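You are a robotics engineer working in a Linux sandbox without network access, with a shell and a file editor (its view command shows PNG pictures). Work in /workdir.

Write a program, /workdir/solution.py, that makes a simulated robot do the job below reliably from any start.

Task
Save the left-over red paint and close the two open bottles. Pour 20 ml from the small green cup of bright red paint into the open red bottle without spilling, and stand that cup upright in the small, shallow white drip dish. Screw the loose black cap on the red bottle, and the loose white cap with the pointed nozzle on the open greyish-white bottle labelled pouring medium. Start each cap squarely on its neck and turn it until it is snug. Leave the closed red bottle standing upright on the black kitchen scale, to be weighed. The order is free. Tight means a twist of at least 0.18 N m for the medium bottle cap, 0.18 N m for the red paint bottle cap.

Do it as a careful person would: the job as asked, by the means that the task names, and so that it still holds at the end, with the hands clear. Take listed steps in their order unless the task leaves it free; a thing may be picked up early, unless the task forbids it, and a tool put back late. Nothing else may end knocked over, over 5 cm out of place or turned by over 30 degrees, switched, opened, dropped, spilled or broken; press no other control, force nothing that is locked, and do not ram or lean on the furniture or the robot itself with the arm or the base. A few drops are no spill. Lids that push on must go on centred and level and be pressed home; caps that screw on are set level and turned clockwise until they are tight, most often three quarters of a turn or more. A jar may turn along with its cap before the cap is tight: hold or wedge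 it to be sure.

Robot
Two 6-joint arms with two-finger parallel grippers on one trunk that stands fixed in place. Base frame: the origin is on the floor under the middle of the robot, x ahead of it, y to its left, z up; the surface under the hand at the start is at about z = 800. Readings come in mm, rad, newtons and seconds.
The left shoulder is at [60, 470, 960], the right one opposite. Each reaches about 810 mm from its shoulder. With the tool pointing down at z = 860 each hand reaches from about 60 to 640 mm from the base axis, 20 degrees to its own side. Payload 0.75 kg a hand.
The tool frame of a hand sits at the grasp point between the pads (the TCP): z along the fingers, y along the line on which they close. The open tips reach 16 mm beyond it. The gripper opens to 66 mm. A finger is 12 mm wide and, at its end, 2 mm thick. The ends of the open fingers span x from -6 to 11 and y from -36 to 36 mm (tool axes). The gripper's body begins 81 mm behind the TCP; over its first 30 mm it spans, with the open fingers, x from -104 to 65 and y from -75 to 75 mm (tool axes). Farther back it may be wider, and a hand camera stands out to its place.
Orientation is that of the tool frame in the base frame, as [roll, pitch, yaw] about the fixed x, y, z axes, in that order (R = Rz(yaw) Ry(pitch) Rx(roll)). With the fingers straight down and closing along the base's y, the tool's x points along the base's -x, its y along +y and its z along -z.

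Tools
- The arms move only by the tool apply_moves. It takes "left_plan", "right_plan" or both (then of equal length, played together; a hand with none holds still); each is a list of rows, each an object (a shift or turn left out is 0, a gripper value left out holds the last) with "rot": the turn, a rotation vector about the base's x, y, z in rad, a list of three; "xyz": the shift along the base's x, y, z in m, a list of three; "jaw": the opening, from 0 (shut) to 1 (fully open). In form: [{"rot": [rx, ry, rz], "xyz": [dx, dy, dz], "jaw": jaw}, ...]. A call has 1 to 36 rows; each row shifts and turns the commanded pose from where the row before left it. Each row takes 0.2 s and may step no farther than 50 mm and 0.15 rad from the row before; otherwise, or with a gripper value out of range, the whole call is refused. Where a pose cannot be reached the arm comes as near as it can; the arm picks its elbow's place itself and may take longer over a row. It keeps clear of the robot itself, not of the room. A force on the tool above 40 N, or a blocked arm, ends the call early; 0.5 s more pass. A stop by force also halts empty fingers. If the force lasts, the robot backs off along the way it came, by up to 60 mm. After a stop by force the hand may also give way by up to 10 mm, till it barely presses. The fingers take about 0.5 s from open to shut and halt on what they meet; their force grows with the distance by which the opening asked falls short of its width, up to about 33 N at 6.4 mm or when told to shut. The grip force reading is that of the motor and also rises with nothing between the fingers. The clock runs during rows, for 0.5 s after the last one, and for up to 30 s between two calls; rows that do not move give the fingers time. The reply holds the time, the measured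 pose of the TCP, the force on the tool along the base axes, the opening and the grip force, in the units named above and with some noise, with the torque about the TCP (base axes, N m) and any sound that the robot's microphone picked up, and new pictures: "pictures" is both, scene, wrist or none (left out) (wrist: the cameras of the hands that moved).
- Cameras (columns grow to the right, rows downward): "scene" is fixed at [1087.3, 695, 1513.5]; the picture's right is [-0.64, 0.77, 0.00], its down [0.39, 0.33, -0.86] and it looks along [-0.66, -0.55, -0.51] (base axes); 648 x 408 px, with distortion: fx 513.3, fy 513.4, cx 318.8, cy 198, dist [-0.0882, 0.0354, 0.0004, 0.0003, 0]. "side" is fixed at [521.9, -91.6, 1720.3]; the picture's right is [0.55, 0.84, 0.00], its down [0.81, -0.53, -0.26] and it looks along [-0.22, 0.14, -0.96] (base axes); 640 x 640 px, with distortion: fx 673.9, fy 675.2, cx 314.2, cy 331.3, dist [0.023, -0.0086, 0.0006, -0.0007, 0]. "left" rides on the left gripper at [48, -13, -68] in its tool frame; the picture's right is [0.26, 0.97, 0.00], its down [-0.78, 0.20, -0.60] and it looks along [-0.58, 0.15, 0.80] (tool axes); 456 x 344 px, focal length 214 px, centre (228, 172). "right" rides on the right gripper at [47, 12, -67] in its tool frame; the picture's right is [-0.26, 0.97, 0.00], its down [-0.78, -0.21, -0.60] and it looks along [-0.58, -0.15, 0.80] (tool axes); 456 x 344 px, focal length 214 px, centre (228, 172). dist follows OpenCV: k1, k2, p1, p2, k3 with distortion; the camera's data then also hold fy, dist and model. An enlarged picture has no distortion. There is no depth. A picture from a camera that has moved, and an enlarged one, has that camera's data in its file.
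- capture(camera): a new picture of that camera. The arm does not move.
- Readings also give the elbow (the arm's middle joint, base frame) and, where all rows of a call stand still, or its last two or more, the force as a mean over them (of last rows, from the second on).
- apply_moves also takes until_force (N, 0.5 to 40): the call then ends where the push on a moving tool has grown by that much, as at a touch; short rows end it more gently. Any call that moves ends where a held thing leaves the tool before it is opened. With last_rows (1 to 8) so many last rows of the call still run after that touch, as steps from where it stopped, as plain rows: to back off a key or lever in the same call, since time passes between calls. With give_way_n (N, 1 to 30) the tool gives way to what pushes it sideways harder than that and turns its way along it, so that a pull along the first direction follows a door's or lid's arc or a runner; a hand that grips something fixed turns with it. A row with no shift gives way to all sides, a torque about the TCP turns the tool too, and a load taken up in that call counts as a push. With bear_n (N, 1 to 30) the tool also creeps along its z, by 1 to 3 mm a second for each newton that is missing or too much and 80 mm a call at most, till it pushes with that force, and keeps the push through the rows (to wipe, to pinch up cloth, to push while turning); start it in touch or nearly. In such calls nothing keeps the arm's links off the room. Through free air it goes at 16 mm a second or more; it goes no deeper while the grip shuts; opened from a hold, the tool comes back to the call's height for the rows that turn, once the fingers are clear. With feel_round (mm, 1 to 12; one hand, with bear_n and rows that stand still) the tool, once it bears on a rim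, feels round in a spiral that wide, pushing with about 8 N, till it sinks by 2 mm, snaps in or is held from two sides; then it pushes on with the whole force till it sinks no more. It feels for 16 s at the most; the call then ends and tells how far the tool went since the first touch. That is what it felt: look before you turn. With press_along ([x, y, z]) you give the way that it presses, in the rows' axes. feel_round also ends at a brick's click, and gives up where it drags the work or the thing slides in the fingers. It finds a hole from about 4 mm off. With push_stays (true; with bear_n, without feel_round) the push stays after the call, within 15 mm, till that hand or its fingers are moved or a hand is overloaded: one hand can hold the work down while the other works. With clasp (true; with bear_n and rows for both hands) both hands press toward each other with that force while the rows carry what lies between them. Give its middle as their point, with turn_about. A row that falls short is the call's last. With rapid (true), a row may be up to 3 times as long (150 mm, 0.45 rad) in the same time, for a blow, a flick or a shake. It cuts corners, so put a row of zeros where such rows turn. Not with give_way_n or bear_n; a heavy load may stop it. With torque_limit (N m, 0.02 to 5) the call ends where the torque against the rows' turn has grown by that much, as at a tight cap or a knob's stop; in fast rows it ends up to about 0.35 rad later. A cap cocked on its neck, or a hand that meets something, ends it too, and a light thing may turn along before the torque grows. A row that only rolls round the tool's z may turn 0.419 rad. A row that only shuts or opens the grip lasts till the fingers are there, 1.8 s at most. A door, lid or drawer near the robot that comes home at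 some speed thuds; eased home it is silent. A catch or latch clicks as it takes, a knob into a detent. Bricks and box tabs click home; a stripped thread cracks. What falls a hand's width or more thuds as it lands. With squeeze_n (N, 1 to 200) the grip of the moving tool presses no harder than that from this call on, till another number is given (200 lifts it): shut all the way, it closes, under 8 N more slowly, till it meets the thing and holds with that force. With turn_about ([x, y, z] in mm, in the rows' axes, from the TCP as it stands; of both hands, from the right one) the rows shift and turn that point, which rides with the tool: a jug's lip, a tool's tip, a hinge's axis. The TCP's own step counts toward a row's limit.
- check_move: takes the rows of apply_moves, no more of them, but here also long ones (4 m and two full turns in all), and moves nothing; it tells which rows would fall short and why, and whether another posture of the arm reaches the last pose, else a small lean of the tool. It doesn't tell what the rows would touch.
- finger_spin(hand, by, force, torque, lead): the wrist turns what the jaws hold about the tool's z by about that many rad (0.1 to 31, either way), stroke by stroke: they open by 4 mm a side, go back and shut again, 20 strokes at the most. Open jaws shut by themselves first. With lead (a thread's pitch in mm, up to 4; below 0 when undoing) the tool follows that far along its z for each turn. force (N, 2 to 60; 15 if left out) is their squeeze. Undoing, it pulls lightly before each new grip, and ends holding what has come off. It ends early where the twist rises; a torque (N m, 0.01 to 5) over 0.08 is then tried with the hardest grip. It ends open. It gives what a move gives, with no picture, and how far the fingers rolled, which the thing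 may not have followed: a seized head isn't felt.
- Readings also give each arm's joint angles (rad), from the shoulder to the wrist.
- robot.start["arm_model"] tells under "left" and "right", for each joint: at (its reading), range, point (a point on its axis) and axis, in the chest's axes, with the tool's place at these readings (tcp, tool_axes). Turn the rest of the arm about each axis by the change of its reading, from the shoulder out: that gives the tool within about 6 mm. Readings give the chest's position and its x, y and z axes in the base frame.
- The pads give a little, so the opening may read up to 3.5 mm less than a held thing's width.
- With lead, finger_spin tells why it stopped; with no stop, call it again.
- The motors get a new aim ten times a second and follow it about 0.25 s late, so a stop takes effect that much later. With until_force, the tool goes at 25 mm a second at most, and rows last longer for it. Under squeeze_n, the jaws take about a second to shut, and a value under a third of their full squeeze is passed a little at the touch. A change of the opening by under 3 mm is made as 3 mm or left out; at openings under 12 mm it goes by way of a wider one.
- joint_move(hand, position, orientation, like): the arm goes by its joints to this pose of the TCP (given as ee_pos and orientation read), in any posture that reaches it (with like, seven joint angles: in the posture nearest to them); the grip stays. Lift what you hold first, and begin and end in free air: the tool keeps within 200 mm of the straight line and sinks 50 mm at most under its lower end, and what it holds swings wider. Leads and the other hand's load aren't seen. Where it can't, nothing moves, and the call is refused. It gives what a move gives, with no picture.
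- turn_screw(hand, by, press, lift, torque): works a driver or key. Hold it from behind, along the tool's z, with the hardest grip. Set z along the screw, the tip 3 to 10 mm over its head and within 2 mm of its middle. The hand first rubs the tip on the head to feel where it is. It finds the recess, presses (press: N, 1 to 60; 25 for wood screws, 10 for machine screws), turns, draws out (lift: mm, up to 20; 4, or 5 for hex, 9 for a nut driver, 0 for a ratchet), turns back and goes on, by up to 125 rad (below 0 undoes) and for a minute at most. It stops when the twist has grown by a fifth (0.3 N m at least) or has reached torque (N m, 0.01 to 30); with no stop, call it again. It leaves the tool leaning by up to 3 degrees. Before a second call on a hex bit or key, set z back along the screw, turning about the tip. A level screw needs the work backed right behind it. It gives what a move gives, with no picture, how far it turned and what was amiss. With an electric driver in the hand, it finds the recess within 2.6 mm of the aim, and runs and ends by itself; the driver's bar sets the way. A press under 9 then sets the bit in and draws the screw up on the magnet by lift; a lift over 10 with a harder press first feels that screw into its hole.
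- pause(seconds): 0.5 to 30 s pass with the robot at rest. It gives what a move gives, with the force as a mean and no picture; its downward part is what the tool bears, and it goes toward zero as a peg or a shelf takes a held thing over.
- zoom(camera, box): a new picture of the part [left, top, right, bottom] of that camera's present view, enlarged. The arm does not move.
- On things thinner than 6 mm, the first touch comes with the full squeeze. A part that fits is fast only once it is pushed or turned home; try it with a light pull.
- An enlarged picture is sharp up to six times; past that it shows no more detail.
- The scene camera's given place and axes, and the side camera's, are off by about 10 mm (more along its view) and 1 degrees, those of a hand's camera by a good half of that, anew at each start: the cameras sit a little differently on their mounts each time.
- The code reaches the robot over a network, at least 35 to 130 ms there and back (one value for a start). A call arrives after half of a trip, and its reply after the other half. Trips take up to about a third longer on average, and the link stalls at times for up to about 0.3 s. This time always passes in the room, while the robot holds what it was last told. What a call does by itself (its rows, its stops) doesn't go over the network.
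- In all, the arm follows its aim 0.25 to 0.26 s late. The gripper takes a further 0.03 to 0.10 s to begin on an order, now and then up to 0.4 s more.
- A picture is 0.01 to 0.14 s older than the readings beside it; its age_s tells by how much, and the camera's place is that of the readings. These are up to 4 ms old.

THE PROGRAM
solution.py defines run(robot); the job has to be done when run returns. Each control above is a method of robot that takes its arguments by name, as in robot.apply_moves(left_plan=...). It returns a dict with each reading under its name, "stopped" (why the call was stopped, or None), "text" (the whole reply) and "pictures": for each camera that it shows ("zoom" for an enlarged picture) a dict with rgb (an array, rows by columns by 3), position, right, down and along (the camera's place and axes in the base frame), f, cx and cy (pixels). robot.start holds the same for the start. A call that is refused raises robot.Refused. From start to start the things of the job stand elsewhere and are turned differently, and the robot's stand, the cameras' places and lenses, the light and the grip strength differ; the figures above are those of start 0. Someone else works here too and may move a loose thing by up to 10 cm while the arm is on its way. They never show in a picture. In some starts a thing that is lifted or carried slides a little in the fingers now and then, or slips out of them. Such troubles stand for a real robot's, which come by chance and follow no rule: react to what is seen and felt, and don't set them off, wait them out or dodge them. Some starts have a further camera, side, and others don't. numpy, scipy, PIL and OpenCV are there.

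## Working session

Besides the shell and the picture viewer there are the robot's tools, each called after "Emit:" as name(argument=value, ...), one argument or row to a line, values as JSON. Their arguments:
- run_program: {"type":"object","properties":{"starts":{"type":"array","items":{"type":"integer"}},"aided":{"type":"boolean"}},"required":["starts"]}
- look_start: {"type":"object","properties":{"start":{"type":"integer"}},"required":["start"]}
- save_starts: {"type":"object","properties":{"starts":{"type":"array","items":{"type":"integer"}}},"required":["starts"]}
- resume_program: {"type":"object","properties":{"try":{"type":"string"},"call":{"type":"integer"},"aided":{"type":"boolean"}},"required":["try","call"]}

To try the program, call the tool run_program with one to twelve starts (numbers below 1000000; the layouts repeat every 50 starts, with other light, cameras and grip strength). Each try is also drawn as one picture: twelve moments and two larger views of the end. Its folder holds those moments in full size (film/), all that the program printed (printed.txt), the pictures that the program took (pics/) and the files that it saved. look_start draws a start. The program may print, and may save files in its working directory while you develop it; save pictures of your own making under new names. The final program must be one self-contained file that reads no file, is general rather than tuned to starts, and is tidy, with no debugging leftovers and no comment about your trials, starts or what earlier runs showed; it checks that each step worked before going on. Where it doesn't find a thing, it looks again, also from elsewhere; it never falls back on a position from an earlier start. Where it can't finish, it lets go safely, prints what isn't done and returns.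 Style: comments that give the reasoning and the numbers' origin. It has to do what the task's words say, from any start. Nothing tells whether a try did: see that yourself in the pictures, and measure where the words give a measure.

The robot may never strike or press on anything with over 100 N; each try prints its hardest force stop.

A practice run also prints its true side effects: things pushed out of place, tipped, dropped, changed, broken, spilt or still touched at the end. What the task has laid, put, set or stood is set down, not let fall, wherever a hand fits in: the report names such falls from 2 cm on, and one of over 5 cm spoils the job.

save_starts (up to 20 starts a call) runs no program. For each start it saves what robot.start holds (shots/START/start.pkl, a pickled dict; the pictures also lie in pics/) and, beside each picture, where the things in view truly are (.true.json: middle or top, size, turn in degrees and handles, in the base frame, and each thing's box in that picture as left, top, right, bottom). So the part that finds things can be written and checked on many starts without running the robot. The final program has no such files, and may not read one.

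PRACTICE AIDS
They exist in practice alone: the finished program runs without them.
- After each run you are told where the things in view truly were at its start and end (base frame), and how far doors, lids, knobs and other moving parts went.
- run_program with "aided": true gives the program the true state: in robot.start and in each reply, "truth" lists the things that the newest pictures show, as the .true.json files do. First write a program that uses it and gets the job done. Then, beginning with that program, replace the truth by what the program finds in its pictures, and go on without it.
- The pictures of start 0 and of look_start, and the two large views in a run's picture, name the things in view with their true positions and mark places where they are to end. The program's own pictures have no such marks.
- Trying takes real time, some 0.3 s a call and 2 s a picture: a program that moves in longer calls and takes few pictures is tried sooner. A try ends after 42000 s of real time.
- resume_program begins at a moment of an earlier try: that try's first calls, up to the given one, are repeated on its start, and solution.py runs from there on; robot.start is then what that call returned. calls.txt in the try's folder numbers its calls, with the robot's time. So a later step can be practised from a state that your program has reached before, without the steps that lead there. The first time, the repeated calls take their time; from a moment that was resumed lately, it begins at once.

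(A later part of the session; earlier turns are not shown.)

```bash
cd /workdir; cat dev/src/00_head.py dev/src/10_geom.py dev/src/20_table.py
```

```text
from collections import namedtuple
from functools import partial
from itertools import count, product

import cv2
import numpy as np
from scipy.ndimage import maximum_filter, maximum_filter1d
from scipy.optimize import least_squares
from scipy.sparse.csgraph import dijkstra
from scipy.spatial.transform import Rotation

TABLE_Z = 800.0
OPEN = 66.0  # the fingers' widest opening (mm)
UP = np.array([0.0, 0.0, 1.0])


class Trouble(Exception):
    """A step did not work; the text says how that showed."""


# ---------------------------------------------------------------- geometry

def turn(rotvec):
    return cv2.Rodrigues(np.asarray(rotvec, float))[0]


def rotvec(matrix):
    return Rotation.from_matrix(matrix).as_rotvec()


def rot_y(a):
    c, s = np.cos(a), np.sin(a)
    return np.array([[c, 0, s], [0, 1, 0], [-s, 0, c]])


def rot_z(a):
    c, s = np.cos(a), np.sin(a)
    return np.array([[c, -s, 0], [s, c, 0], [0, 0, 1]])


def norm(v):
    return np.linalg.norm(v, axis=-1)


def unit(v):
    return v / norm(v)[..., None]


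def wrap(a):
    return (a + np.pi) % (2 * np.pi) - np.pi


def bearing(v):
    return np.arctan2(v[1], v[0])


def heading(a):
    return np.array([np.cos(a), np.sin(a), 0.0])


def jacobian(f, x, step=1e-5):
    """f(x) and its derivatives, which lie along the last axis."""
    y = f(x)
    return y, np.stack([(f(x + d) - y) / step for d in np.eye(len(x)) * step], -1)


class Pose:
    """A place p (mm) and axes R (as columns)."""

    def __init__(self, p, R=np.eye(3)):
        self.p, self.R = np.array(p, float), np.array(R, float)

    def __mul__(self, other):
        return Pose(self.at(other.p), self.R @ other.R)

    def at(self, local):
        return np.asarray(local, float) @ self.R.T + self.p

    def inverse(self):
        return Pose(-self.R.T @ self.p, self.R.T)

    def shifted(self, d):
        return Pose(self.p + d, self.R)

    def plus(self, x):
        """Shifted by x[:3] and turned about its own place by x[3:]."""
        return Pose(self.p + x[:3], turn(x[3:]) @ self.R)

    def minus(self, other):
        return np.r_[self.p - other.p, rotvec(self.R @ other.R.T)]

    def turned_about(self, point, rotation):
        return Pose(point + rotation @ (self.p - point), rotation @ self.R)

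    @property
    def axis(self):
        return self.R[:, 2]


class View:
    """A picture, freed of distortion, and the pose of its camera."""

    def __init__(self, picture):
        u, _, vt = np.linalg.svd(np.transpose([picture[k] for k in ("right", "down", "along")]))
        self.pose = Pose(picture["position"], u @ vt)
        # The given centre counts from the picture's corner, arrays from the first pixel's middle.
        self.f, self.centre = picture["f"], np.array([picture["cx"], picture["cy"]]) - 0.5
        self.K = np.array([[self.f, 0, self.centre[0]], [0, self.f, self.centre[1]], [0, 0, 1]])
        self.rgb = np.ascontiguousarray(picture["rgb"])
        if picture.get("dist") is not None:
            lens = self.K.copy()
            lens[1, 1] = picture.get("fy", self.f)
            self.rgb = cv2.undistort(self.rgb, lens, np.array(picture["dist"], float), None, self.K)
        self.size = np.array(self.rgb.shape[1::-1])

    def pixels(self, points):
        d = (np.asarray(points, float) - self.pose.p) @ self.pose.R
        return d[..., :2] / np.maximum(d[..., 2:], 1e-3) * self.f + self.centre

    def rays(self, pixels):
        flat = (np.asarray(pixels, float) - self.centre) / self.f
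        return np.concatenate([flat, np.ones_like(flat[..., :1])], -1) @ self.pose.R.T

    def on_level(self, pixels, z):
        rays = self.rays(pixels)
        return self.pose.p + rays * (z - self.pose.p[2]) / rays[..., 2:]

    def inside(self, pixels, margin=2):
        return ((pixels >= margin) & (pixels <= self.size - 1 - margin)).all(-1)

    def level_to_pixels(self, corner, step):
        """Homography from a level grid (columns along y, rows along x) to the picture."""
        return self.K @ self.pose.R.T @ np.transpose([[0, step, 0], [step, 0, 0], corner - self.pose.p])


def sample(image, pixels):
    """Bilinear values of an image at an array of pixels of any shape."""
    flat = pixels.reshape(-1, 2).astype(np.float32)
    rows = np.resize(flat, (len(flat) // 1024 + 1, 1024, 2))
    values = cv2.remap(image, rows, None, cv2.INTER_LINEAR, borderMode=cv2.BORDER_REPLICATE)
    return values.reshape((-1,) + image.shape[2:])[:len(flat)].reshape(pixels.shape[:-1] + image.shape[2:])


# ---------------------------------------------------------------- the table top as a map

# How far a camera's pose may be off (mm, rad), and the stages of the search for it: the map's step,
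# half the width of a patch, and how far that is shifted (mm).
ROUGH = (12, 0.05), [(2, 24, 56), (2, 24, 14)]
WIDE = (12, 0.05), [(2, 24, 56), (2, 24, 14), (1, 18, 4)]
NARROW = (2, 0.01), [(2, 24, 10), (1, 18, 4)]
# The normal matrix of a located pose; and, for a change of the map's own camera, how that pose
# follows it and what misfit is left (a matrix for that change with a 1 appended).
Fit = namedtuple("Fit", "normal lean warp")


class TableMap:
    """The paint marks on the table, seen from above. Any picture that shows some of them can be
    matched to it, which gives that camera's true pose to about half a millimetre."""

    CORNER = np.array([150.0, -620.0, TABLE_Z])  # the map covers all that the hands can reach
    SIZE = np.array([720, 1240])

    def __init__(self, views):
        self.source = views[0].pose
        self.layers = {step: (np.zeros((*self.SIZE // step, 3), np.float32),
                              np.zeros(self.SIZE // step, np.float32)) for step in (1, 2)}
        for view in views:
            self.add(view)

    def add(self, view):
        """Fills what the map still lacks from a picture whose pose is right."""
        for step, (marks, known) in self.layers.items():
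            new, valid = self.flatten(view, step)
            gap = valid > known
            marks[gap], known[gap] = new[gap], 1

    def flatten(self, view, step):
        """The picture laid on the table, as local contrast in brightness and two hues; logarithms
        make that the same for any exposure, colour cast and soft shadow."""
        rgb = view.rgb.astype(np.float32)
        grey = rgb.mean(2)
        rays = view.rays(np.stack(np.meshgrid(*map(np.arange, view.size)), -1))
        steep = -rays[..., 2] / norm(rays)
        grain = (view.pose.p[2] - TABLE_Z) / view.f / np.maximum(steep, 0.01) ** 2  # mm a pixel
        # The table is pale: dark or strongly coloured pixels are the robot and the things on it.
        good = (grey > 0.45 * np.percentile(grey, 85)) & (rgb.min(2) > 0.5 * rgb.max(2))
        good = cv2.erode((good & (steep > 0.35) & (grain < 5)).astype(np.uint8), np.ones((5, 5)), borderValue=0)
        warp = view.level_to_pixels(self.CORNER, step)
        size, flags = tuple(self.SIZE[::-1] // step), cv2.INTER_LINEAR | cv2.WARP_INVERSE_MAP
        valid = cv2.warpPerspective(good * 255, warp, size, flags=flags) > 250
        valid &= np.add.outer(warp[2, 1] * np.arange(size[1]), warp[2, 0] * np.arange(size[0])) + warp[2, 2] > 0
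        marks = np.zeros((*valid.shape, 3), np.float32)
        if valid.any():
            rgb = cv2.GaussianBlur(rgb, None, max(0.3, 0.5 * step / np.median(grain[good > 0])))
            x, y, w, h = cv2.boundingRect(valid.astype(np.uint8))
            part = np.s_[y:y + h, x:x + w]
            log = np.log(cv2.warpPerspective(rgb, warp, size, flags=flags)[part] + 8)
            ok = valid[part].astype(np.float32)
            tones = np.stack([0.7 * log.mean(2), log[..., 0] - log[..., 1], log[..., 2] - log[..., 1]], -1)

            def blurred(mm):
                weight = np.maximum(cv2.GaussianBlur(ok, None, mm / step), 1e-3)
                return cv2.GaussianBlur(tones * ok[..., None], None, mm / step) / weight[..., None]

            # The marks are 2 to 10 mm wide and differ by some 3 % from what lies around them.
            marks[part] = np.tanh((blurred(1 + step / 2) - blurred(4 + 2 * step)) / 0.03) * ok[..., None]
        return marks, valid.astype(np.float32)

    def match(self, view, step, half, reach):
        """Patches of the picture, where they lie in the map, and how sharply each is fixed."""
        marks, valid = self.flatten(view, step)
        chart, known = self.layers[step]
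        h, r = half // step, reach // step
        usable = (cv2.blur(valid, (2 * h + 1,) * 2) > 0.6) & (cv2.blur(known, (2 * h + 1,) * 2) > 0.3)
        seen, found, sharpness = [], [], []
        for i, j in np.argwhere(usable[h + r:-h - r:h, h + r:-h - r:h]) * h + h + r:
            score = cv2.matchTemplate(chart[i - h - r:i + h + r + 1, j - h - r:j + h + r + 1],
                                      marks[i - h:i + h + 1, j - h:j + h + 1], cv2.TM_CCORR_NORMED)
            a, b = np.unravel_index(score.argmax(), score.shape)
            if score[a, b] < 0.3 or min(a, b) == 0 or max(a, b) == 2 * r:
                continue
            w = score[a - 1:a + 2, b - 1:b + 2].astype(float)
            mixed = (w[0, 2] + w[2, 0] - w[0, 0] - w[2, 2]) / 4
            curve = np.array([[2 * w[1, 1] - w[0, 1] - w[2, 1], mixed], [mixed, 2 * w[1, 1] - w[1, 0] - w[1, 2]]])
            values, vectors = np.linalg.eigh(curve)
            if values[0] <= 0:
                continue
            fraction = np.linalg.solve(curve, np.array([w[2, 1] - w[0, 1], w[1, 2] - w[1, 0]]) / 2)
            seen.append(self.CORNER + step * np.array([i, j, 0]))
            found.append(seen[-1] + step * np.r_[np.clip(fraction, -1, 1) + [a - r, b - r], 0])
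            # A patch on a straight line is fixed across the line only; the peak's shape tells.
            sharpness.append((vectors * np.sqrt(60 * values / (1.02 - w[1, 1]))).T / step)
        return np.array(seen), np.array(found), np.array(sharpness)

    @staticmethod
    def slide(pose, points):
        """How points of the table move there, as a function of a change of their camera's pose."""
        rays = (points - pose.p) @ pose.R

        def moved(x):
            camera = pose.plus(x)
            turned = rays @ camera.R.T
            return (camera.p + turned * (TABLE_Z - camera.p[2]) / turned[:, 2:] - points)[:, :2]
        return jacobian(moved, np.zeros(6))[1]

    def locate(self, view, search):
        """Corrects view.pose by one of the searches above. Returns a Fit, or None if it doesn't match."""
        doubt, stages = search
        guess, prior = view.pose, np.diag(1 / np.repeat(doubt, 3))
        for step, half, reach in stages:
            seen, found, sharpness = self.match(view, step, half, reach)
            if len(seen) < 15:
                view.pose = guess
                return None
            J, miss, off = self.slide(view.pose, seen), (found - seen)[:, :2], view.pose.minus(guess)
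            x = self.consensus(J, miss, prior, off) if step == 2 else np.zeros(6)
            for _ in range(10):
                left = miss - J @ x
                if step == 1:
                    left = np.einsum("nij,nj->ni", sharpness, left)
                weight = sharpness / (1 + (norm(left) / 2) ** 2)[:, None, None]
                A = (weight @ J).reshape(-1, 6)
                b = np.einsum("nij,nj->ni", weight, miss).ravel()
                x = np.linalg.solve(A.T @ A + prior ** 2, A.T @ b - prior ** 2 @ off)
            view.pose = view.pose.plus(x)
        view.support = (norm(left) < 2 * step).sum()
        if view.support < max(25, 0.3 * len(seen)):
            view.pose = guess
            return None
        B = (weight @ self.slide(self.source, found)).reshape(-1, 6)
        lean = np.linalg.lstsq(A, B, rcond=None)[0]
        # Neighbouring patches overlap, so a fit is about three times less sure than it seems.
        return Fit(A.T @ A / 9, lean, np.linalg.qr(np.c_[B - A @ lean, b - A @ x], mode="r") / 3)

    @staticmethod
    def consensus(J, miss, prior, off):
        """The change of pose that most matches agree on, tried from triples of them."""
        def solved(k):
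            A = J[k].reshape(-1, 6)
            return np.linalg.solve(A.T @ A + prior ** 2, A.T @ miss[k].ravel() - prior ** 2 @ off)

        def votes(x):
            return np.exp(-norm(miss - J @ x) ** 2 / 18).sum() - 0.2 * norm(prior @ (off + x)) ** 2
        return max(map(solved, np.random.default_rng(0).integers(len(J), size=(300, 3))), key=votes)
```

```bash
cd /workdir; cat dev/src/30_arm.py dev/src/40_link.py
```

```text
# ---------------------------------------------------------------- the arms

def tool_axes(azimuth, tilt=0.0, roll=0.0):
    """Fingers down, then tilted toward the azimuth; at roll 0 the camera trails behind and below."""
    return rot_z(azimuth) @ rot_y(np.pi - tilt) @ rot_z(roll)


class Kinematics:
    """Waist, shoulder, elbow, forearm roll, wrist pitch and wrist roll, with the lengths and
    ranges that the robot reports (its third joint is a dummy)."""

    def __init__(self, start, name):
        model = start["arm_model"][name]
        points = np.array(model["point"]) + start["chest position"]
        self.side = 1 if name == "left" else -1
        self.shoulder = points[1]
        upper = points[3] - points[1]
        self.upper, self.fore = norm(upper), norm(points[5] - points[3])
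        self.hand = norm(np.add(model["tcp"], start["chest position"]) - points[5])
        outward = heading(-self.side * model["at"][0])
        self.crook = np.arctan2(upper @ outward, upper[2]) - model["at"][1]  # the upper arm is L-shaped
        self.low, self.high = np.delete(model["range"], 2, axis=0).T

    def links(self, q):
        """The elbow, the wrist and the tool's pose."""
        waist = rot_z(-self.side * q[0])
        elbow = self.shoulder + waist @ rot_y(q[1] + self.crook)[:, 2] * self.upper
        fore = waist @ rot_y(q[1] + q[2])
        wrist = elbow + fore[:, 2] * self.fore
        R = fore @ rot_z(-self.side * q[3]) @ rot_y(q[4]) @ rot_z(-self.side * q[5])
        return elbow, wrist, Pose(wrist + R[:, 2] * self.hand, R)

    def forward(self, q):
        return self.links(q)[2]

    def jacobian(self, q):
        here = self.forward(q)
        return jacobian(lambda x: self.forward(x).minus(here), q)[1]

    def inverse(self, pose, like=None, slack=0.0):
        """Joint angles for the pose, elbow up and nearest to like, or None. The wrist keeps slack
        (mm) of its reach in hand, and the joints 0.1 rad of their ranges for their offsets."""
        w = pose.p - pose.axis * self.hand - self.shoulder
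        if not 150 < norm(w) < self.upper + self.fore - 1 - slack:
            return None
        bend = np.arccos((w @ w - self.upper ** 2 - self.fore ** 2) / (2 * self.upper * self.fore))
        lean = np.arctan2(norm(w[:2]), w[2]) - np.arctan2(self.fore * np.sin(bend),
                                                          self.upper + self.fore * np.cos(bend))
        M = (rot_z(bearing(w)) @ rot_y(lean + bend)).T @ pose.R
        like = np.zeros(6) if like is None else like
        options = [np.array([-self.side * bearing(w), lean - self.crook, bend + self.crook,
                             -self.side * np.arctan2(k * M[1, 2], k * M[0, 2]),
                             k * np.arccos(np.clip(M[2, 2], -1, 1)),
                             -self.side * np.arctan2(k * M[2, 1], -k * M[2, 0])]) for k in (1, -1)]
        q = min(options, key=lambda q: abs(q[3] - like[3]))
        if abs(q[4]) < 0.3:
            q = self.calmed(pose, q, like[3], 0.04 if slack else 0.1)
        return q if q is not None and (q > self.low + 0.1).all() and (q < self.high - 0.1).all() else None

    def trace(self, poses, like=None, slack=0.0):
        """Joint angles for poses in a row, or None if one is out of reach or a joint would jump."""
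        path = []
        for pose in poses:
            q = self.inverse(pose, like, slack)
            if q is None or like is not None and abs(q - like).max() > 1:
                return None
            path.append(q)
            like = q
        return path

    def calmed(self, pose, q, roll, lean):
        """With the wrist nearly straight, the least lean to the side would spin the forearm. This
        keeps its roll, at the price of a lean of the tool (rad, at most)."""
        change = q[3] - roll
        q = np.r_[q[:3], roll, q[4] * np.cos(change), wrap(q[5] + change)]
        weight, keep = 1 / np.repeat([0.05, 0.01], 3), np.diag([0, 0, 0, 1 / 0.05 ** 2, 0, 0])
        for _ in range(3):
            J = self.jacobian(q) * weight[:, None]
            q = q + np.linalg.solve(J.T @ J + keep, J.T @ (pose.minus(self.forward(q)) * weight) - keep @ (q - roll))
        miss = pose.minus(self.forward(q))
        return q if norm(miss[:3]) < 0.3 and norm(miss[3:]) < lean else None


class Posture:
    """The room that an arm takes up at given joint angles and opening."""

    # The hand behind its fingers, as boxes (low and high corner, tool frame) measured on pictures of
    # it: the fingers' rail, the camera, the motor with the block on its stalk, and the wrist.
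    BOXES = np.array([[(-21, -76, -99), (21, 76, -73)], [(15, -28, -96), (66, 28, -69)],
                      [(-116, -26, -139), (20, 26, -96)], [(-30, -30, -230), (30, 30, -133)]], float)
    SKIN = np.concatenate([np.stack(np.meshgrid(*[np.linspace(a, b, int((b - a) / 25) + 2) for a, b in zip(*box)]),
                                    -1).reshape(-1, 3) for box in BOXES])

    def __init__(self, kinematics, q, gap):
        self.shoulder, self.gap = kinematics.shoulder, gap
        self.elbow, self.wrist, self.tool = kinematics.links(q)

    def distances(self, points):
        """How far points are from the fingers, and how far from the rest of the arm."""
        def box(outside):
            return norm(np.maximum(outside, 0)) + np.minimum(outside.max(-1), 0)

        def rod(a, b, radius):
            along = np.clip((points - a) @ (b - a) / ((b - a) @ (b - a)), 0, 1)
            return norm(points - a - along[..., None] * (b - a)) - radius
        local = (points - self.tool.p) @ self.tool.R
        x, y, z = np.moveaxis(local, -1, 0)
        back = np.clip(16 - z, 0, 68)  # the fingers grow wider and thicker from their tips backward
        fingers = box(np.stack([np.maximum(-3 - 0.36 * back - x, x - 8.5 - 0.28 * back),
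                                np.maximum(self.gap / 2 - abs(y), abs(y) - self.gap / 2 - 2.5 - 0.4 * back),
                                abs(z + 29) - 45], -1))
        rest = [box(np.maximum(low - local, local - high)) for low, high in self.BOXES]
        return fingers, np.min(rest + [rod(self.wrist, self.elbow, 40), rod(self.elbow, self.shoulder, 60)], 0)

    def hides(self, points, eye):
        """Whether the arm is in the way from points to an eye, which may be the hand's own."""
        far = norm(eye - points) - 30
        steps = np.r_[0:60:2.5, 60:200:10, 200:far.max(initial=0):25][:, None]
        fingers, rest = self.distances(points + steps[..., None] * unit(eye - points))
        return ((np.minimum(fingers, rest) < np.maximum(1, steps / 80 - 1)) & (steps < far)).any(0)

    def points(self):
        """Points on the hand and the forearm, for the other arm to keep away from."""
        fingers = [(x, side * (self.gap / 2 + 3 + 0.4 * back), 16 - back) for side in (-1, 1)
                   for back in range(0, 80, 15) for x in (-3 - 0.36 * back, 8.5 + 0.28 * back)]
        forearm = np.linspace(self.wrist, self.elbow, 10)[:, None] + 35 * np.r_[np.eye(3), -np.eye(3)]
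        return np.r_[self.tool.at(self.SKIN), self.tool.at(fingers), forearm.reshape(-1, 3)]


class Calibration:
    """Where a hand and its camera truly are, given the motors' readings. The unknowns are an offset
    for each joint, a sag with the lever of the weight for four of them, and the camera's seat."""

    # Spreads of the unknowns: the wrist's joints carry most of the stated 2 to 6 degrees, the
    # camera's seat is off by some 7 mm and half a degree.
    SPREAD = np.r_[0.015, 0.015, 0.02, 0.05, 0.04, 0.05, [0.01] * 4, [7.0] * 3, [0.007] * 3]
    # What such a model leaves unexplained in one picture's pose (mm, rad).
    SLACK = np.repeat([0.5, 0.002], 3)

    def __init__(self, kinematics, mount):
        self.kin, self.mount = kinematics, mount
        self.x = np.zeros(16)
        self.local = np.zeros(6)  # what the model leaves over in the newest picture, as joint angles

    def error(self, q, x=None):
        x = self.x if x is None else x
        upper, fore = np.sin(q[1] + self.kin.crook), np.sin(q[1] + q[2])
        ahead = (rot_y(q[1] + q[2]) @ rot_z(q[3]) @ rot_y(q[4]))[:, 2]
        pitch = fore * np.cos(q[3]) * np.cos(q[4]) + np.cos(q[1] + q[2]) * np.sin(q[4])
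        levers = [upper + 0.6 * fore + 0.1 * ahead[0], fore + 0.2 * ahead[0],
                  -fore * np.sin(q[3]) * np.sin(q[4]), pitch]
        return x[:6] + np.r_[0, x[6:10] * levers, 0] + self.local

    def seat(self, x=None):
        return self.mount.plus((self.x if x is None else x)[10:])

    def camera(self, q, x=None):
        return self.kin.forward(q + self.error(q, x)) * self.seat(x)

    def misfit(self, x, sightings, shift):
        """How badly the unknowns x explain located pictures (view, fit), with the map's camera shifted."""
        rows = [x / self.SPREAD]
        for view, fit in sightings:
            spread = np.linalg.inv(fit.normal + 1e-7 * np.eye(6)) + np.diag(self.SLACK ** 2)
            miss = self.camera(view.joints, x).minus(view.pose) - fit.lean @ shift
            e = np.linalg.solve(np.linalg.cholesky(spread), miss)
            # One bad fit must not bend the whole model.
            rows += [e / (1 + e @ e / 25) ** 0.25, fit.warp @ np.r_[shift, 1]]
        return np.concatenate(rows)

    def anchor(self, view, fit):
        """Makes the model agree with one located picture, for the moves near by."""
        true = view.joints + self.error(view.joints)
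        miss, J = jacobian(lambda q: (self.kin.forward(q) * self.seat()).minus(view.pose), true)
        self.local -= np.linalg.solve(J.T @ fit.normal @ J + np.eye(6) / 0.004 ** 2, J.T @ fit.normal @ miss)


class Arm:
    """Moves one hand to true poses, through the calibration and against the joints' friction."""

    # How far (rad) each joint's command ends up ahead of the joint, after a move down and after a move
    # up its range; measured by stepping the joints to and fro. See also lifting_lag.
    LAGS = np.array([[-3, 0, 0, -1, -5, -4], [2, -2, 0, 1, 4, 3]]) / 1000

    def __init__(self, link, name):
        start = link.robot.start
        self.link, self.name = link, name
        self.kin = Kinematics(start, name)
        self.cal = Calibration(self.kin, self.read_pose().inverse() * View(start["pictures"][name]).pose)
        self.command = self.read_joints()  # the joint angles of the commanded pose
        self.lags = self.LAGS.copy()
        self.load = None  # the thing in the fingers
        self.barred = []  # joint angles to which the robot would not go
        # In front of its shoulder, above everything and out of the fixed cameras' way.
        self.parking = self.kin.inverse(Pose(self.kin.shoulder + [240, 0, 170], tool_axes(0)))

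    def reading(self, what):
        return self.link.readings[f"{self.name}_{what}"]

    def read_pose(self):
        return Pose(self.reading("ee_pos"), Rotation.from_euler("xyz", self.reading("orientation")).as_matrix())

    def read_joints(self, pose=None):
        """The joint readings come in steps of 1.5 mrad; the tool's pose is finer and refines them."""
        q = np.delete(self.reading("joint angles"), 2)
        weight = 1 / np.repeat([0.1, 0.0004], 3)
        J = self.kin.jacobian(q) * weight[:, None]
        miss = (pose or self.read_pose()).minus(self.kin.forward(q)) * weight
        return q + np.linalg.solve(J.T @ J + np.eye(6) / 0.002 ** 2, J.T @ miss)

    @property
    def joints(self):
        q = self.read_joints()
        return q + self.cal.error(q)

    @property
    def pose(self):
        return self.kin.forward(self.joints)

    @property
    def gap(self):
        return self.reading("finger_gap")

    def roll(self, angle):
        """The change of joint angles that rolls the tool clockwise, as seen from behind it."""
        return np.r_[np.zeros(5), -self.kin.side * angle]

    @property
    def rolled(self):
        """How far clockwise the wrist is from the middle of its range."""
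        return self.joints @ self.roll(1)

    @property
    def posture(self):
        return Posture(self.kin, self.joints, self.gap)

    def send(self, rows, **options):
        for k in range(0, len(rows), 36):
            stopped = self.link.call("apply_moves", **{f"{self.name}_plan": rows[k:k + 36]}, **options)["stopped"]
            if stopped:
                self.command = self.read_joints()  # a stop leaves the command where the arm is
                raise Trouble(f"the {self.name} arm was {stopped}")
        # Friction leaves a joint 0.06 rad behind at most. More means that the robot has kept the arm
        # clear of itself, and has let the command stay there.
        if abs(self.command - self.read_joints()).max() > 0.09:
            self.barred.append(self.command)
            self.command = self.read_joints()
            raise Trouble(f"the {self.name} arm fell short of its aim")

    def reset(self, q):
        """Goes to joint angles by an absolute pose. Rows are only steps, so from here on the
        commanded pose is known."""
        pose = self.kin.forward(q)
        self.link.call("joint_move", hand=self.name, position=list(pose.p), like=list(np.insert(q, 2, 0)),
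                       orientation=list(Rotation.from_matrix(pose.R).as_euler("xyz")))
        self.command = q

    def bear(self, newtons, angle=0.0, **options):
        """Pushes down with a force while the tool rolls clockwise by an angle; returns why the robot
        ended that early, or None. The robot shifts its command for this, so that is only known
        roughly until the next reset or relax."""
        rows = 36 if angle else 12
        plan = [{"rot": list(self.read_pose().axis * angle / rows)}] * rows
        reply = self.link.call("apply_moves", **{f"{self.name}_plan": plan}, bear_n=newtons,
                               press_along=list(-UP), **options)
        q = self.read_joints()
        self.command = q + self.lags.mean(0) + self.lifting_lag(q) / 2
        return reply["stopped"]

    def relax(self):
        """Takes off whatever push a bearing has left, without moving the tool."""
        self.reset(self.command)

    def play(self, commands, rest=1):
        """Commands joint angles, one set a row, or several rows where the step is too long for one."""
        rows = []
        for command in commands:
            for parts in count(1):
                poses = [self.kin.forward(q) for q in np.linspace(self.command, command, parts + 1)]
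                steps = np.array([b.minus(a) for a, b in zip(poses, poses[1:])])
                if norm(steps[:, :3]).max() < 49 and norm(steps[:, 3:]).max() < 0.148 and (
                        abs(command - self.command).max() < parts):
                    break
            rows += [{"xyz": list(step[:3] / 1000), "rot": list(step[3:])} for step in steps]
            self.command = command
        self.send(rows + [{"xyz": [0, 0, 0]}] * rest)

    def lifting_lag(self, q):
        """Where the shoulder or the elbow lifts the arm, it trails in proportion to the weight's lever."""
        elbow, wrist, _ = self.kin.links(q)
        return np.array([0, -9.4e-5 * norm((wrist - self.kin.shoulder)[:2]), -5e-5 * norm((wrist - elbow)[:2]), 0, 0, 0])

    def follow(self, path, rest=1):
        """Goes through true joint angles. Each joint's command is put ahead by the lag that it last
        had in that direction. The lags are bounded, and with them the push on what is in the way."""
        anchor = q = self.read_joints()
        way, lead, commands = np.full(6, -1), self.command - q, []
        for goal in path:
            goal = goal - self.cal.error(goal - self.cal.error(q))
            moving = abs(goal - anchor) > 0.0012
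            way, anchor = np.where(moving, goal > anchor, way), np.where(moving, goal, anchor)
            lead = np.where(moving, self.lags[way, range(6)] + (way == 0) * self.lifting_lag(goal), lead)
            commands.append(goal + lead)
        self.play(commands, rest)
        q = self.read_joints()
        lags = np.clip(self.command - q - (way == 0) * self.lifting_lag(q), -0.025, 0.025)
        self.lags[way[way >= 0], way >= 0] = lags[way >= 0]

    @staticmethod
    def eased(steps):
        """Fractions of a way that start and end gently and at no time exceed 1 / steps a row."""
        ramp = np.arange(1, 4) / 4
        speeds = np.r_[ramp, np.ones(max(0, int(np.ceil(steps)) - 3)), ramp[::-1]] if steps > 1 else np.ones(1)
        return np.cumsum(speeds) / speeds.sum()

    def between(self, start, goal, t):
        """The pose at the share t of a straight way. The tool turns with the arm's plane, which
        spares the wrist; what is upright at both ends stays upright."""
        def plane(p):
            return rot_z(bearing(p - self.kin.shoulder))
        first, p = plane(start.p).T @ start.R, start.p + t * (goal.p - start.p)
        return Pose(p, plane(p) @ turn(t * rotvec(plane(goal.p).T @ goal.R @ first.T)) @ first)

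    def straight(self, start, goal, speed, like):
        """Joint angles along a straight line at speed (mm/s), or None if it leaves the arm's reach."""
        way = goal.minus(start)
        steps = self.eased(max(norm(way[:3]), 250 * norm(way[3:])) / (0.2 * speed))
        return self.kin.trace([self.between(start, goal, t) for t in steps], like)

    def line(self, goal, speed=120):
        path = self.straight(self.pose, goal, speed, self.joints)
        if path is None:
            raise Trouble(f"the {self.name} arm can't reach {goal.p.round()}")
        self.follow(path)

    def swing(self, goal, speed=200):
        """Goes to joint angles along a straight line in joint space."""
        q = self.joints
        poses = [self.kin.forward(q + t * (goal - q)) for t in np.linspace(0, 1, 9)]
        steps = np.array([b.minus(a) for a, b in zip(poses, poses[1:])])
        length = 8 * max(norm(steps[:, :3]).max(), 290 * norm(steps[:, 3:]).max())
        self.follow([q + t * (goal - q) for t in self.eased(length / (0.2 * speed))])

    def settle(self, goal, within=0.7, point=(0, 0, 0), height=None, tries=6):
        """Takes out what friction has left, for a point given in the tool's frame: to within so many
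        mm, or those of height up and down. The shoulder and elbow move in jerks of a millimetre or
        two, so the last bit is left to the light joints at the cost of a few tenths of a degree."""
        allowed, offset = np.array([within, within, height or within]), Pose(point)
        weight = np.r_[within / allowed / 0.3, [1 / 0.005] * 3]
        for _ in range(tries):
            q = self.joints
            here = self.kin.forward(q) * offset
            miss = (goal * offset).minus(here)
            if norm(miss[:3] / allowed) < 1 and norm(miss[3:]) < 0.017 * max(1, within):
                break
            J = jacobian(lambda x: (self.kin.forward(x) * offset).minus(here), q)[1] * weight[:, None]
            best = None
            for held, jerk in (([1, 2], 0), ([1], 3), ([], 8)):
                damping = np.full(6, 1 / 0.05)
                damping[held] = 1e6
                dq = np.linalg.solve(J.T @ J + np.diag(damping ** 2), J.T @ (miss * weight))
                cost = norm(J @ dq - miss * weight) ** 2 + jerk
                if best is None or cost < best[0]:
                    best = cost, dq
            self.follow([q + best[1]], rest=2)

    def go(self, goal, speed=120, **tolerance):
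        self.line(goal, speed)
        self.settle(goal, **tolerance)
        if norm(self.pose.p - goal.p) > 10:
            raise Trouble(f"something holds the {self.name} hand back")

    def jaws(self, gap, squeeze=200):
        """Opens to gap (mm) or, at 0, shuts with a force of squeeze (N)."""
        self.send([{"jaw": float(gap) / OPEN}] + [{"xyz": [0, 0, 0]}] * 3, squeeze_n=squeeze)


# ---------------------------------------------------------------- the robot and its cameras

def survey_joints(arm):
    """Postures high above everything, looking at the table from different sides so that each joint's
    offset shows. They are given for the left hand (place, tilt, roll) and mirrored for the right."""
    for (x, y, z), tilt, roll in [((330, 250, 1070), -0.35, 0.0), ((360, 90, 1070), 0.0, 1.3),
                                  ((540, 130, 1080), 0.6, -2.5), ((400, 30, 1100), 0.9, -2.7)]:
        place = np.array([x, y * arm.kin.side, z])
        yield arm.kin.inverse(Pose(place, tool_axes(bearing(place - arm.kin.shoulder), tilt, roll * arm.kin.side)))


class Link:
    """The robot's controls, with the newest readings kept."""

    def __init__(self, robot):
        self.robot, self.readings = robot, dict(robot.start)

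    def call(self, control, **arguments):
        reply = getattr(self.robot, control)(**arguments)
        self.readings.update(reply)
        return reply


class Eyes:
    """Pictures with true camera poses, all in one frame that agrees with the arms."""

    def __init__(self, link, arms):
        self.link, self.arms = link, arms
        pictures = link.robot.start["pictures"]
        self.lens = {name: View(picture) for name, picture in pictures.items()}
        self.fixed = {name: self.lens[name].pose for name in ("side", "scene") if name in pictures}
        # The brightest large areas in each camera's picture are the table's pale cloth and paper.
        self.white = {name: np.percentile(view.rgb.mean(2), 85) for name, view in self.lens.items()}
        self.table, self.ready = None, False

    def camera_pose(self, name):
        return self.fixed[name] if name in self.fixed else self.arms[name].cal.camera(self.arms[name].read_joints())

    def take(self, name, box=None):
        if box is None:
            view = View(self.link.call("capture", camera=name)["pictures"][name])
        else:
            view = View(self.link.call("zoom", camera=name, box=[int(round(b)) for b in box])["pictures"]["zoom"])
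        view.name, view.postures = name, [arm.posture for arm in self.arms.values()]
        view.white = self.white[name]
        if name in self.fixed:
            view.pose = self.fixed[name]
        else:
            arm = self.arms[name]
            view.joints = arm.read_joints(view.pose * arm.cal.mount.inverse())
            view.pose = arm.cal.camera(view.joints)
        return view

    def close_up(self, name, point, radius):
        """An enlarged picture of the ball of that radius about a point, or None if out of view."""
        lens = self.lens[name]
        lens.pose = self.camera_pose(name)
        depth = (point - lens.pose.p) @ lens.pose.axis
        middle = lens.pixels(point)
        if depth < 20 or not lens.inside(middle):
            return None
        # Past six times an enlargement shows nothing more.
        half = np.clip(lens.f * radius / depth / lens.size.min(), 1 / 12, 0.5) * lens.size
        middle = np.clip(middle, half, lens.size - half)
        return self.take(name, np.r_[middle - half, middle + half])

    def quarters(self, name):
        w, h = self.lens[name].size / 2
        return [self.take(name, (x, y, x + w, y + h)) for x in (0, w) for y in (0, h)]

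    def look(self, arm):
        """A hand's picture; where it shows enough of the table, it also improves the calibration."""
        arm.cal.local = np.zeros(6)
        view = self.take(arm.name)
        fit = self.table.locate(view, NARROW) or self.table.locate(view, WIDE)
        if fit:
            arm.cal.anchor(view, fit)
            view.pose = arm.cal.camera(view.joints)
        return view

    def overview(self):
        return [view for name in self.fixed for view in self.quarters(name)]

    def survey(self):
        """Maps the table from a fixed camera, then finds that camera's true pose and both arms'
        errors together, from hand pictures in different postures."""
        source, views = next(iter(self.fixed)), []
        for arm in self.arms.values():
            arm.reset(arm.parking)
        tiles = self.quarters(source)
        for name, arm in self.arms.items():
            for q in survey_joints(arm):
                arm.swing(q)
                views.append(self.take(name))
            arm.swing(arm.parking)
        self.table = TableMap(tiles)
        for search in (ROUGH, WIDE):
            self.fixed[source] = self.adjust(views, search, self.lens[source].pose)
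            for tile in tiles:
                tile.pose = self.fixed[source]
            self.table = TableMap(tiles)
        for view in views:
            view.pose = self.arms[view.name].cal.camera(view.joints)
            if self.table.locate(view, NARROW):
                self.table.add(view)
        for name in list(self.fixed)[1:]:
            view = self.take(name)
            if self.table.locate(view, WIDE):
                self.fixed[name] = view.pose
                tiles += self.quarters(name)
            else:
                del self.fixed[name]
        self.ready = True
        return tiles + views

    def adjust(self, views, search, given):
        """Calibrates both arms from their pictures, and returns the pose of the map's camera that
        fits these and its given pose best."""
        sightings = {name: [] for name in self.arms}
        for view in views:
            view.pose = self.arms[view.name].cal.camera(view.joints)
            fit = self.table.locate(view, search)
            if fit:
                sightings[view.name].append((view, fit))
        if min(map(len, sightings.values())) < 2:
            raise Trouble("a hand's camera doesn't recognise the table")
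        left, right = self.arms["left"].cal, self.arms["right"].cal
        off, spread = self.table.source.minus(given), np.repeat([12, 0.017], 3)  # as stated for the fixed cameras

        def misfit(x):
            return np.r_[left.misfit(x[:16], sightings["left"], x[32:]),
                         right.misfit(x[16:32], sightings["right"], x[32:]), (off + x[32:]) / spread]
        x = least_squares(misfit, np.r_[left.x, right.x, np.zeros(6)],
                          x_scale=np.r_[left.SPREAD, right.SPREAD, spread], max_nfev=20).x
        left.x, right.x = x[:16], x[16:32]
        return self.table.source.plus(x[32:])
```

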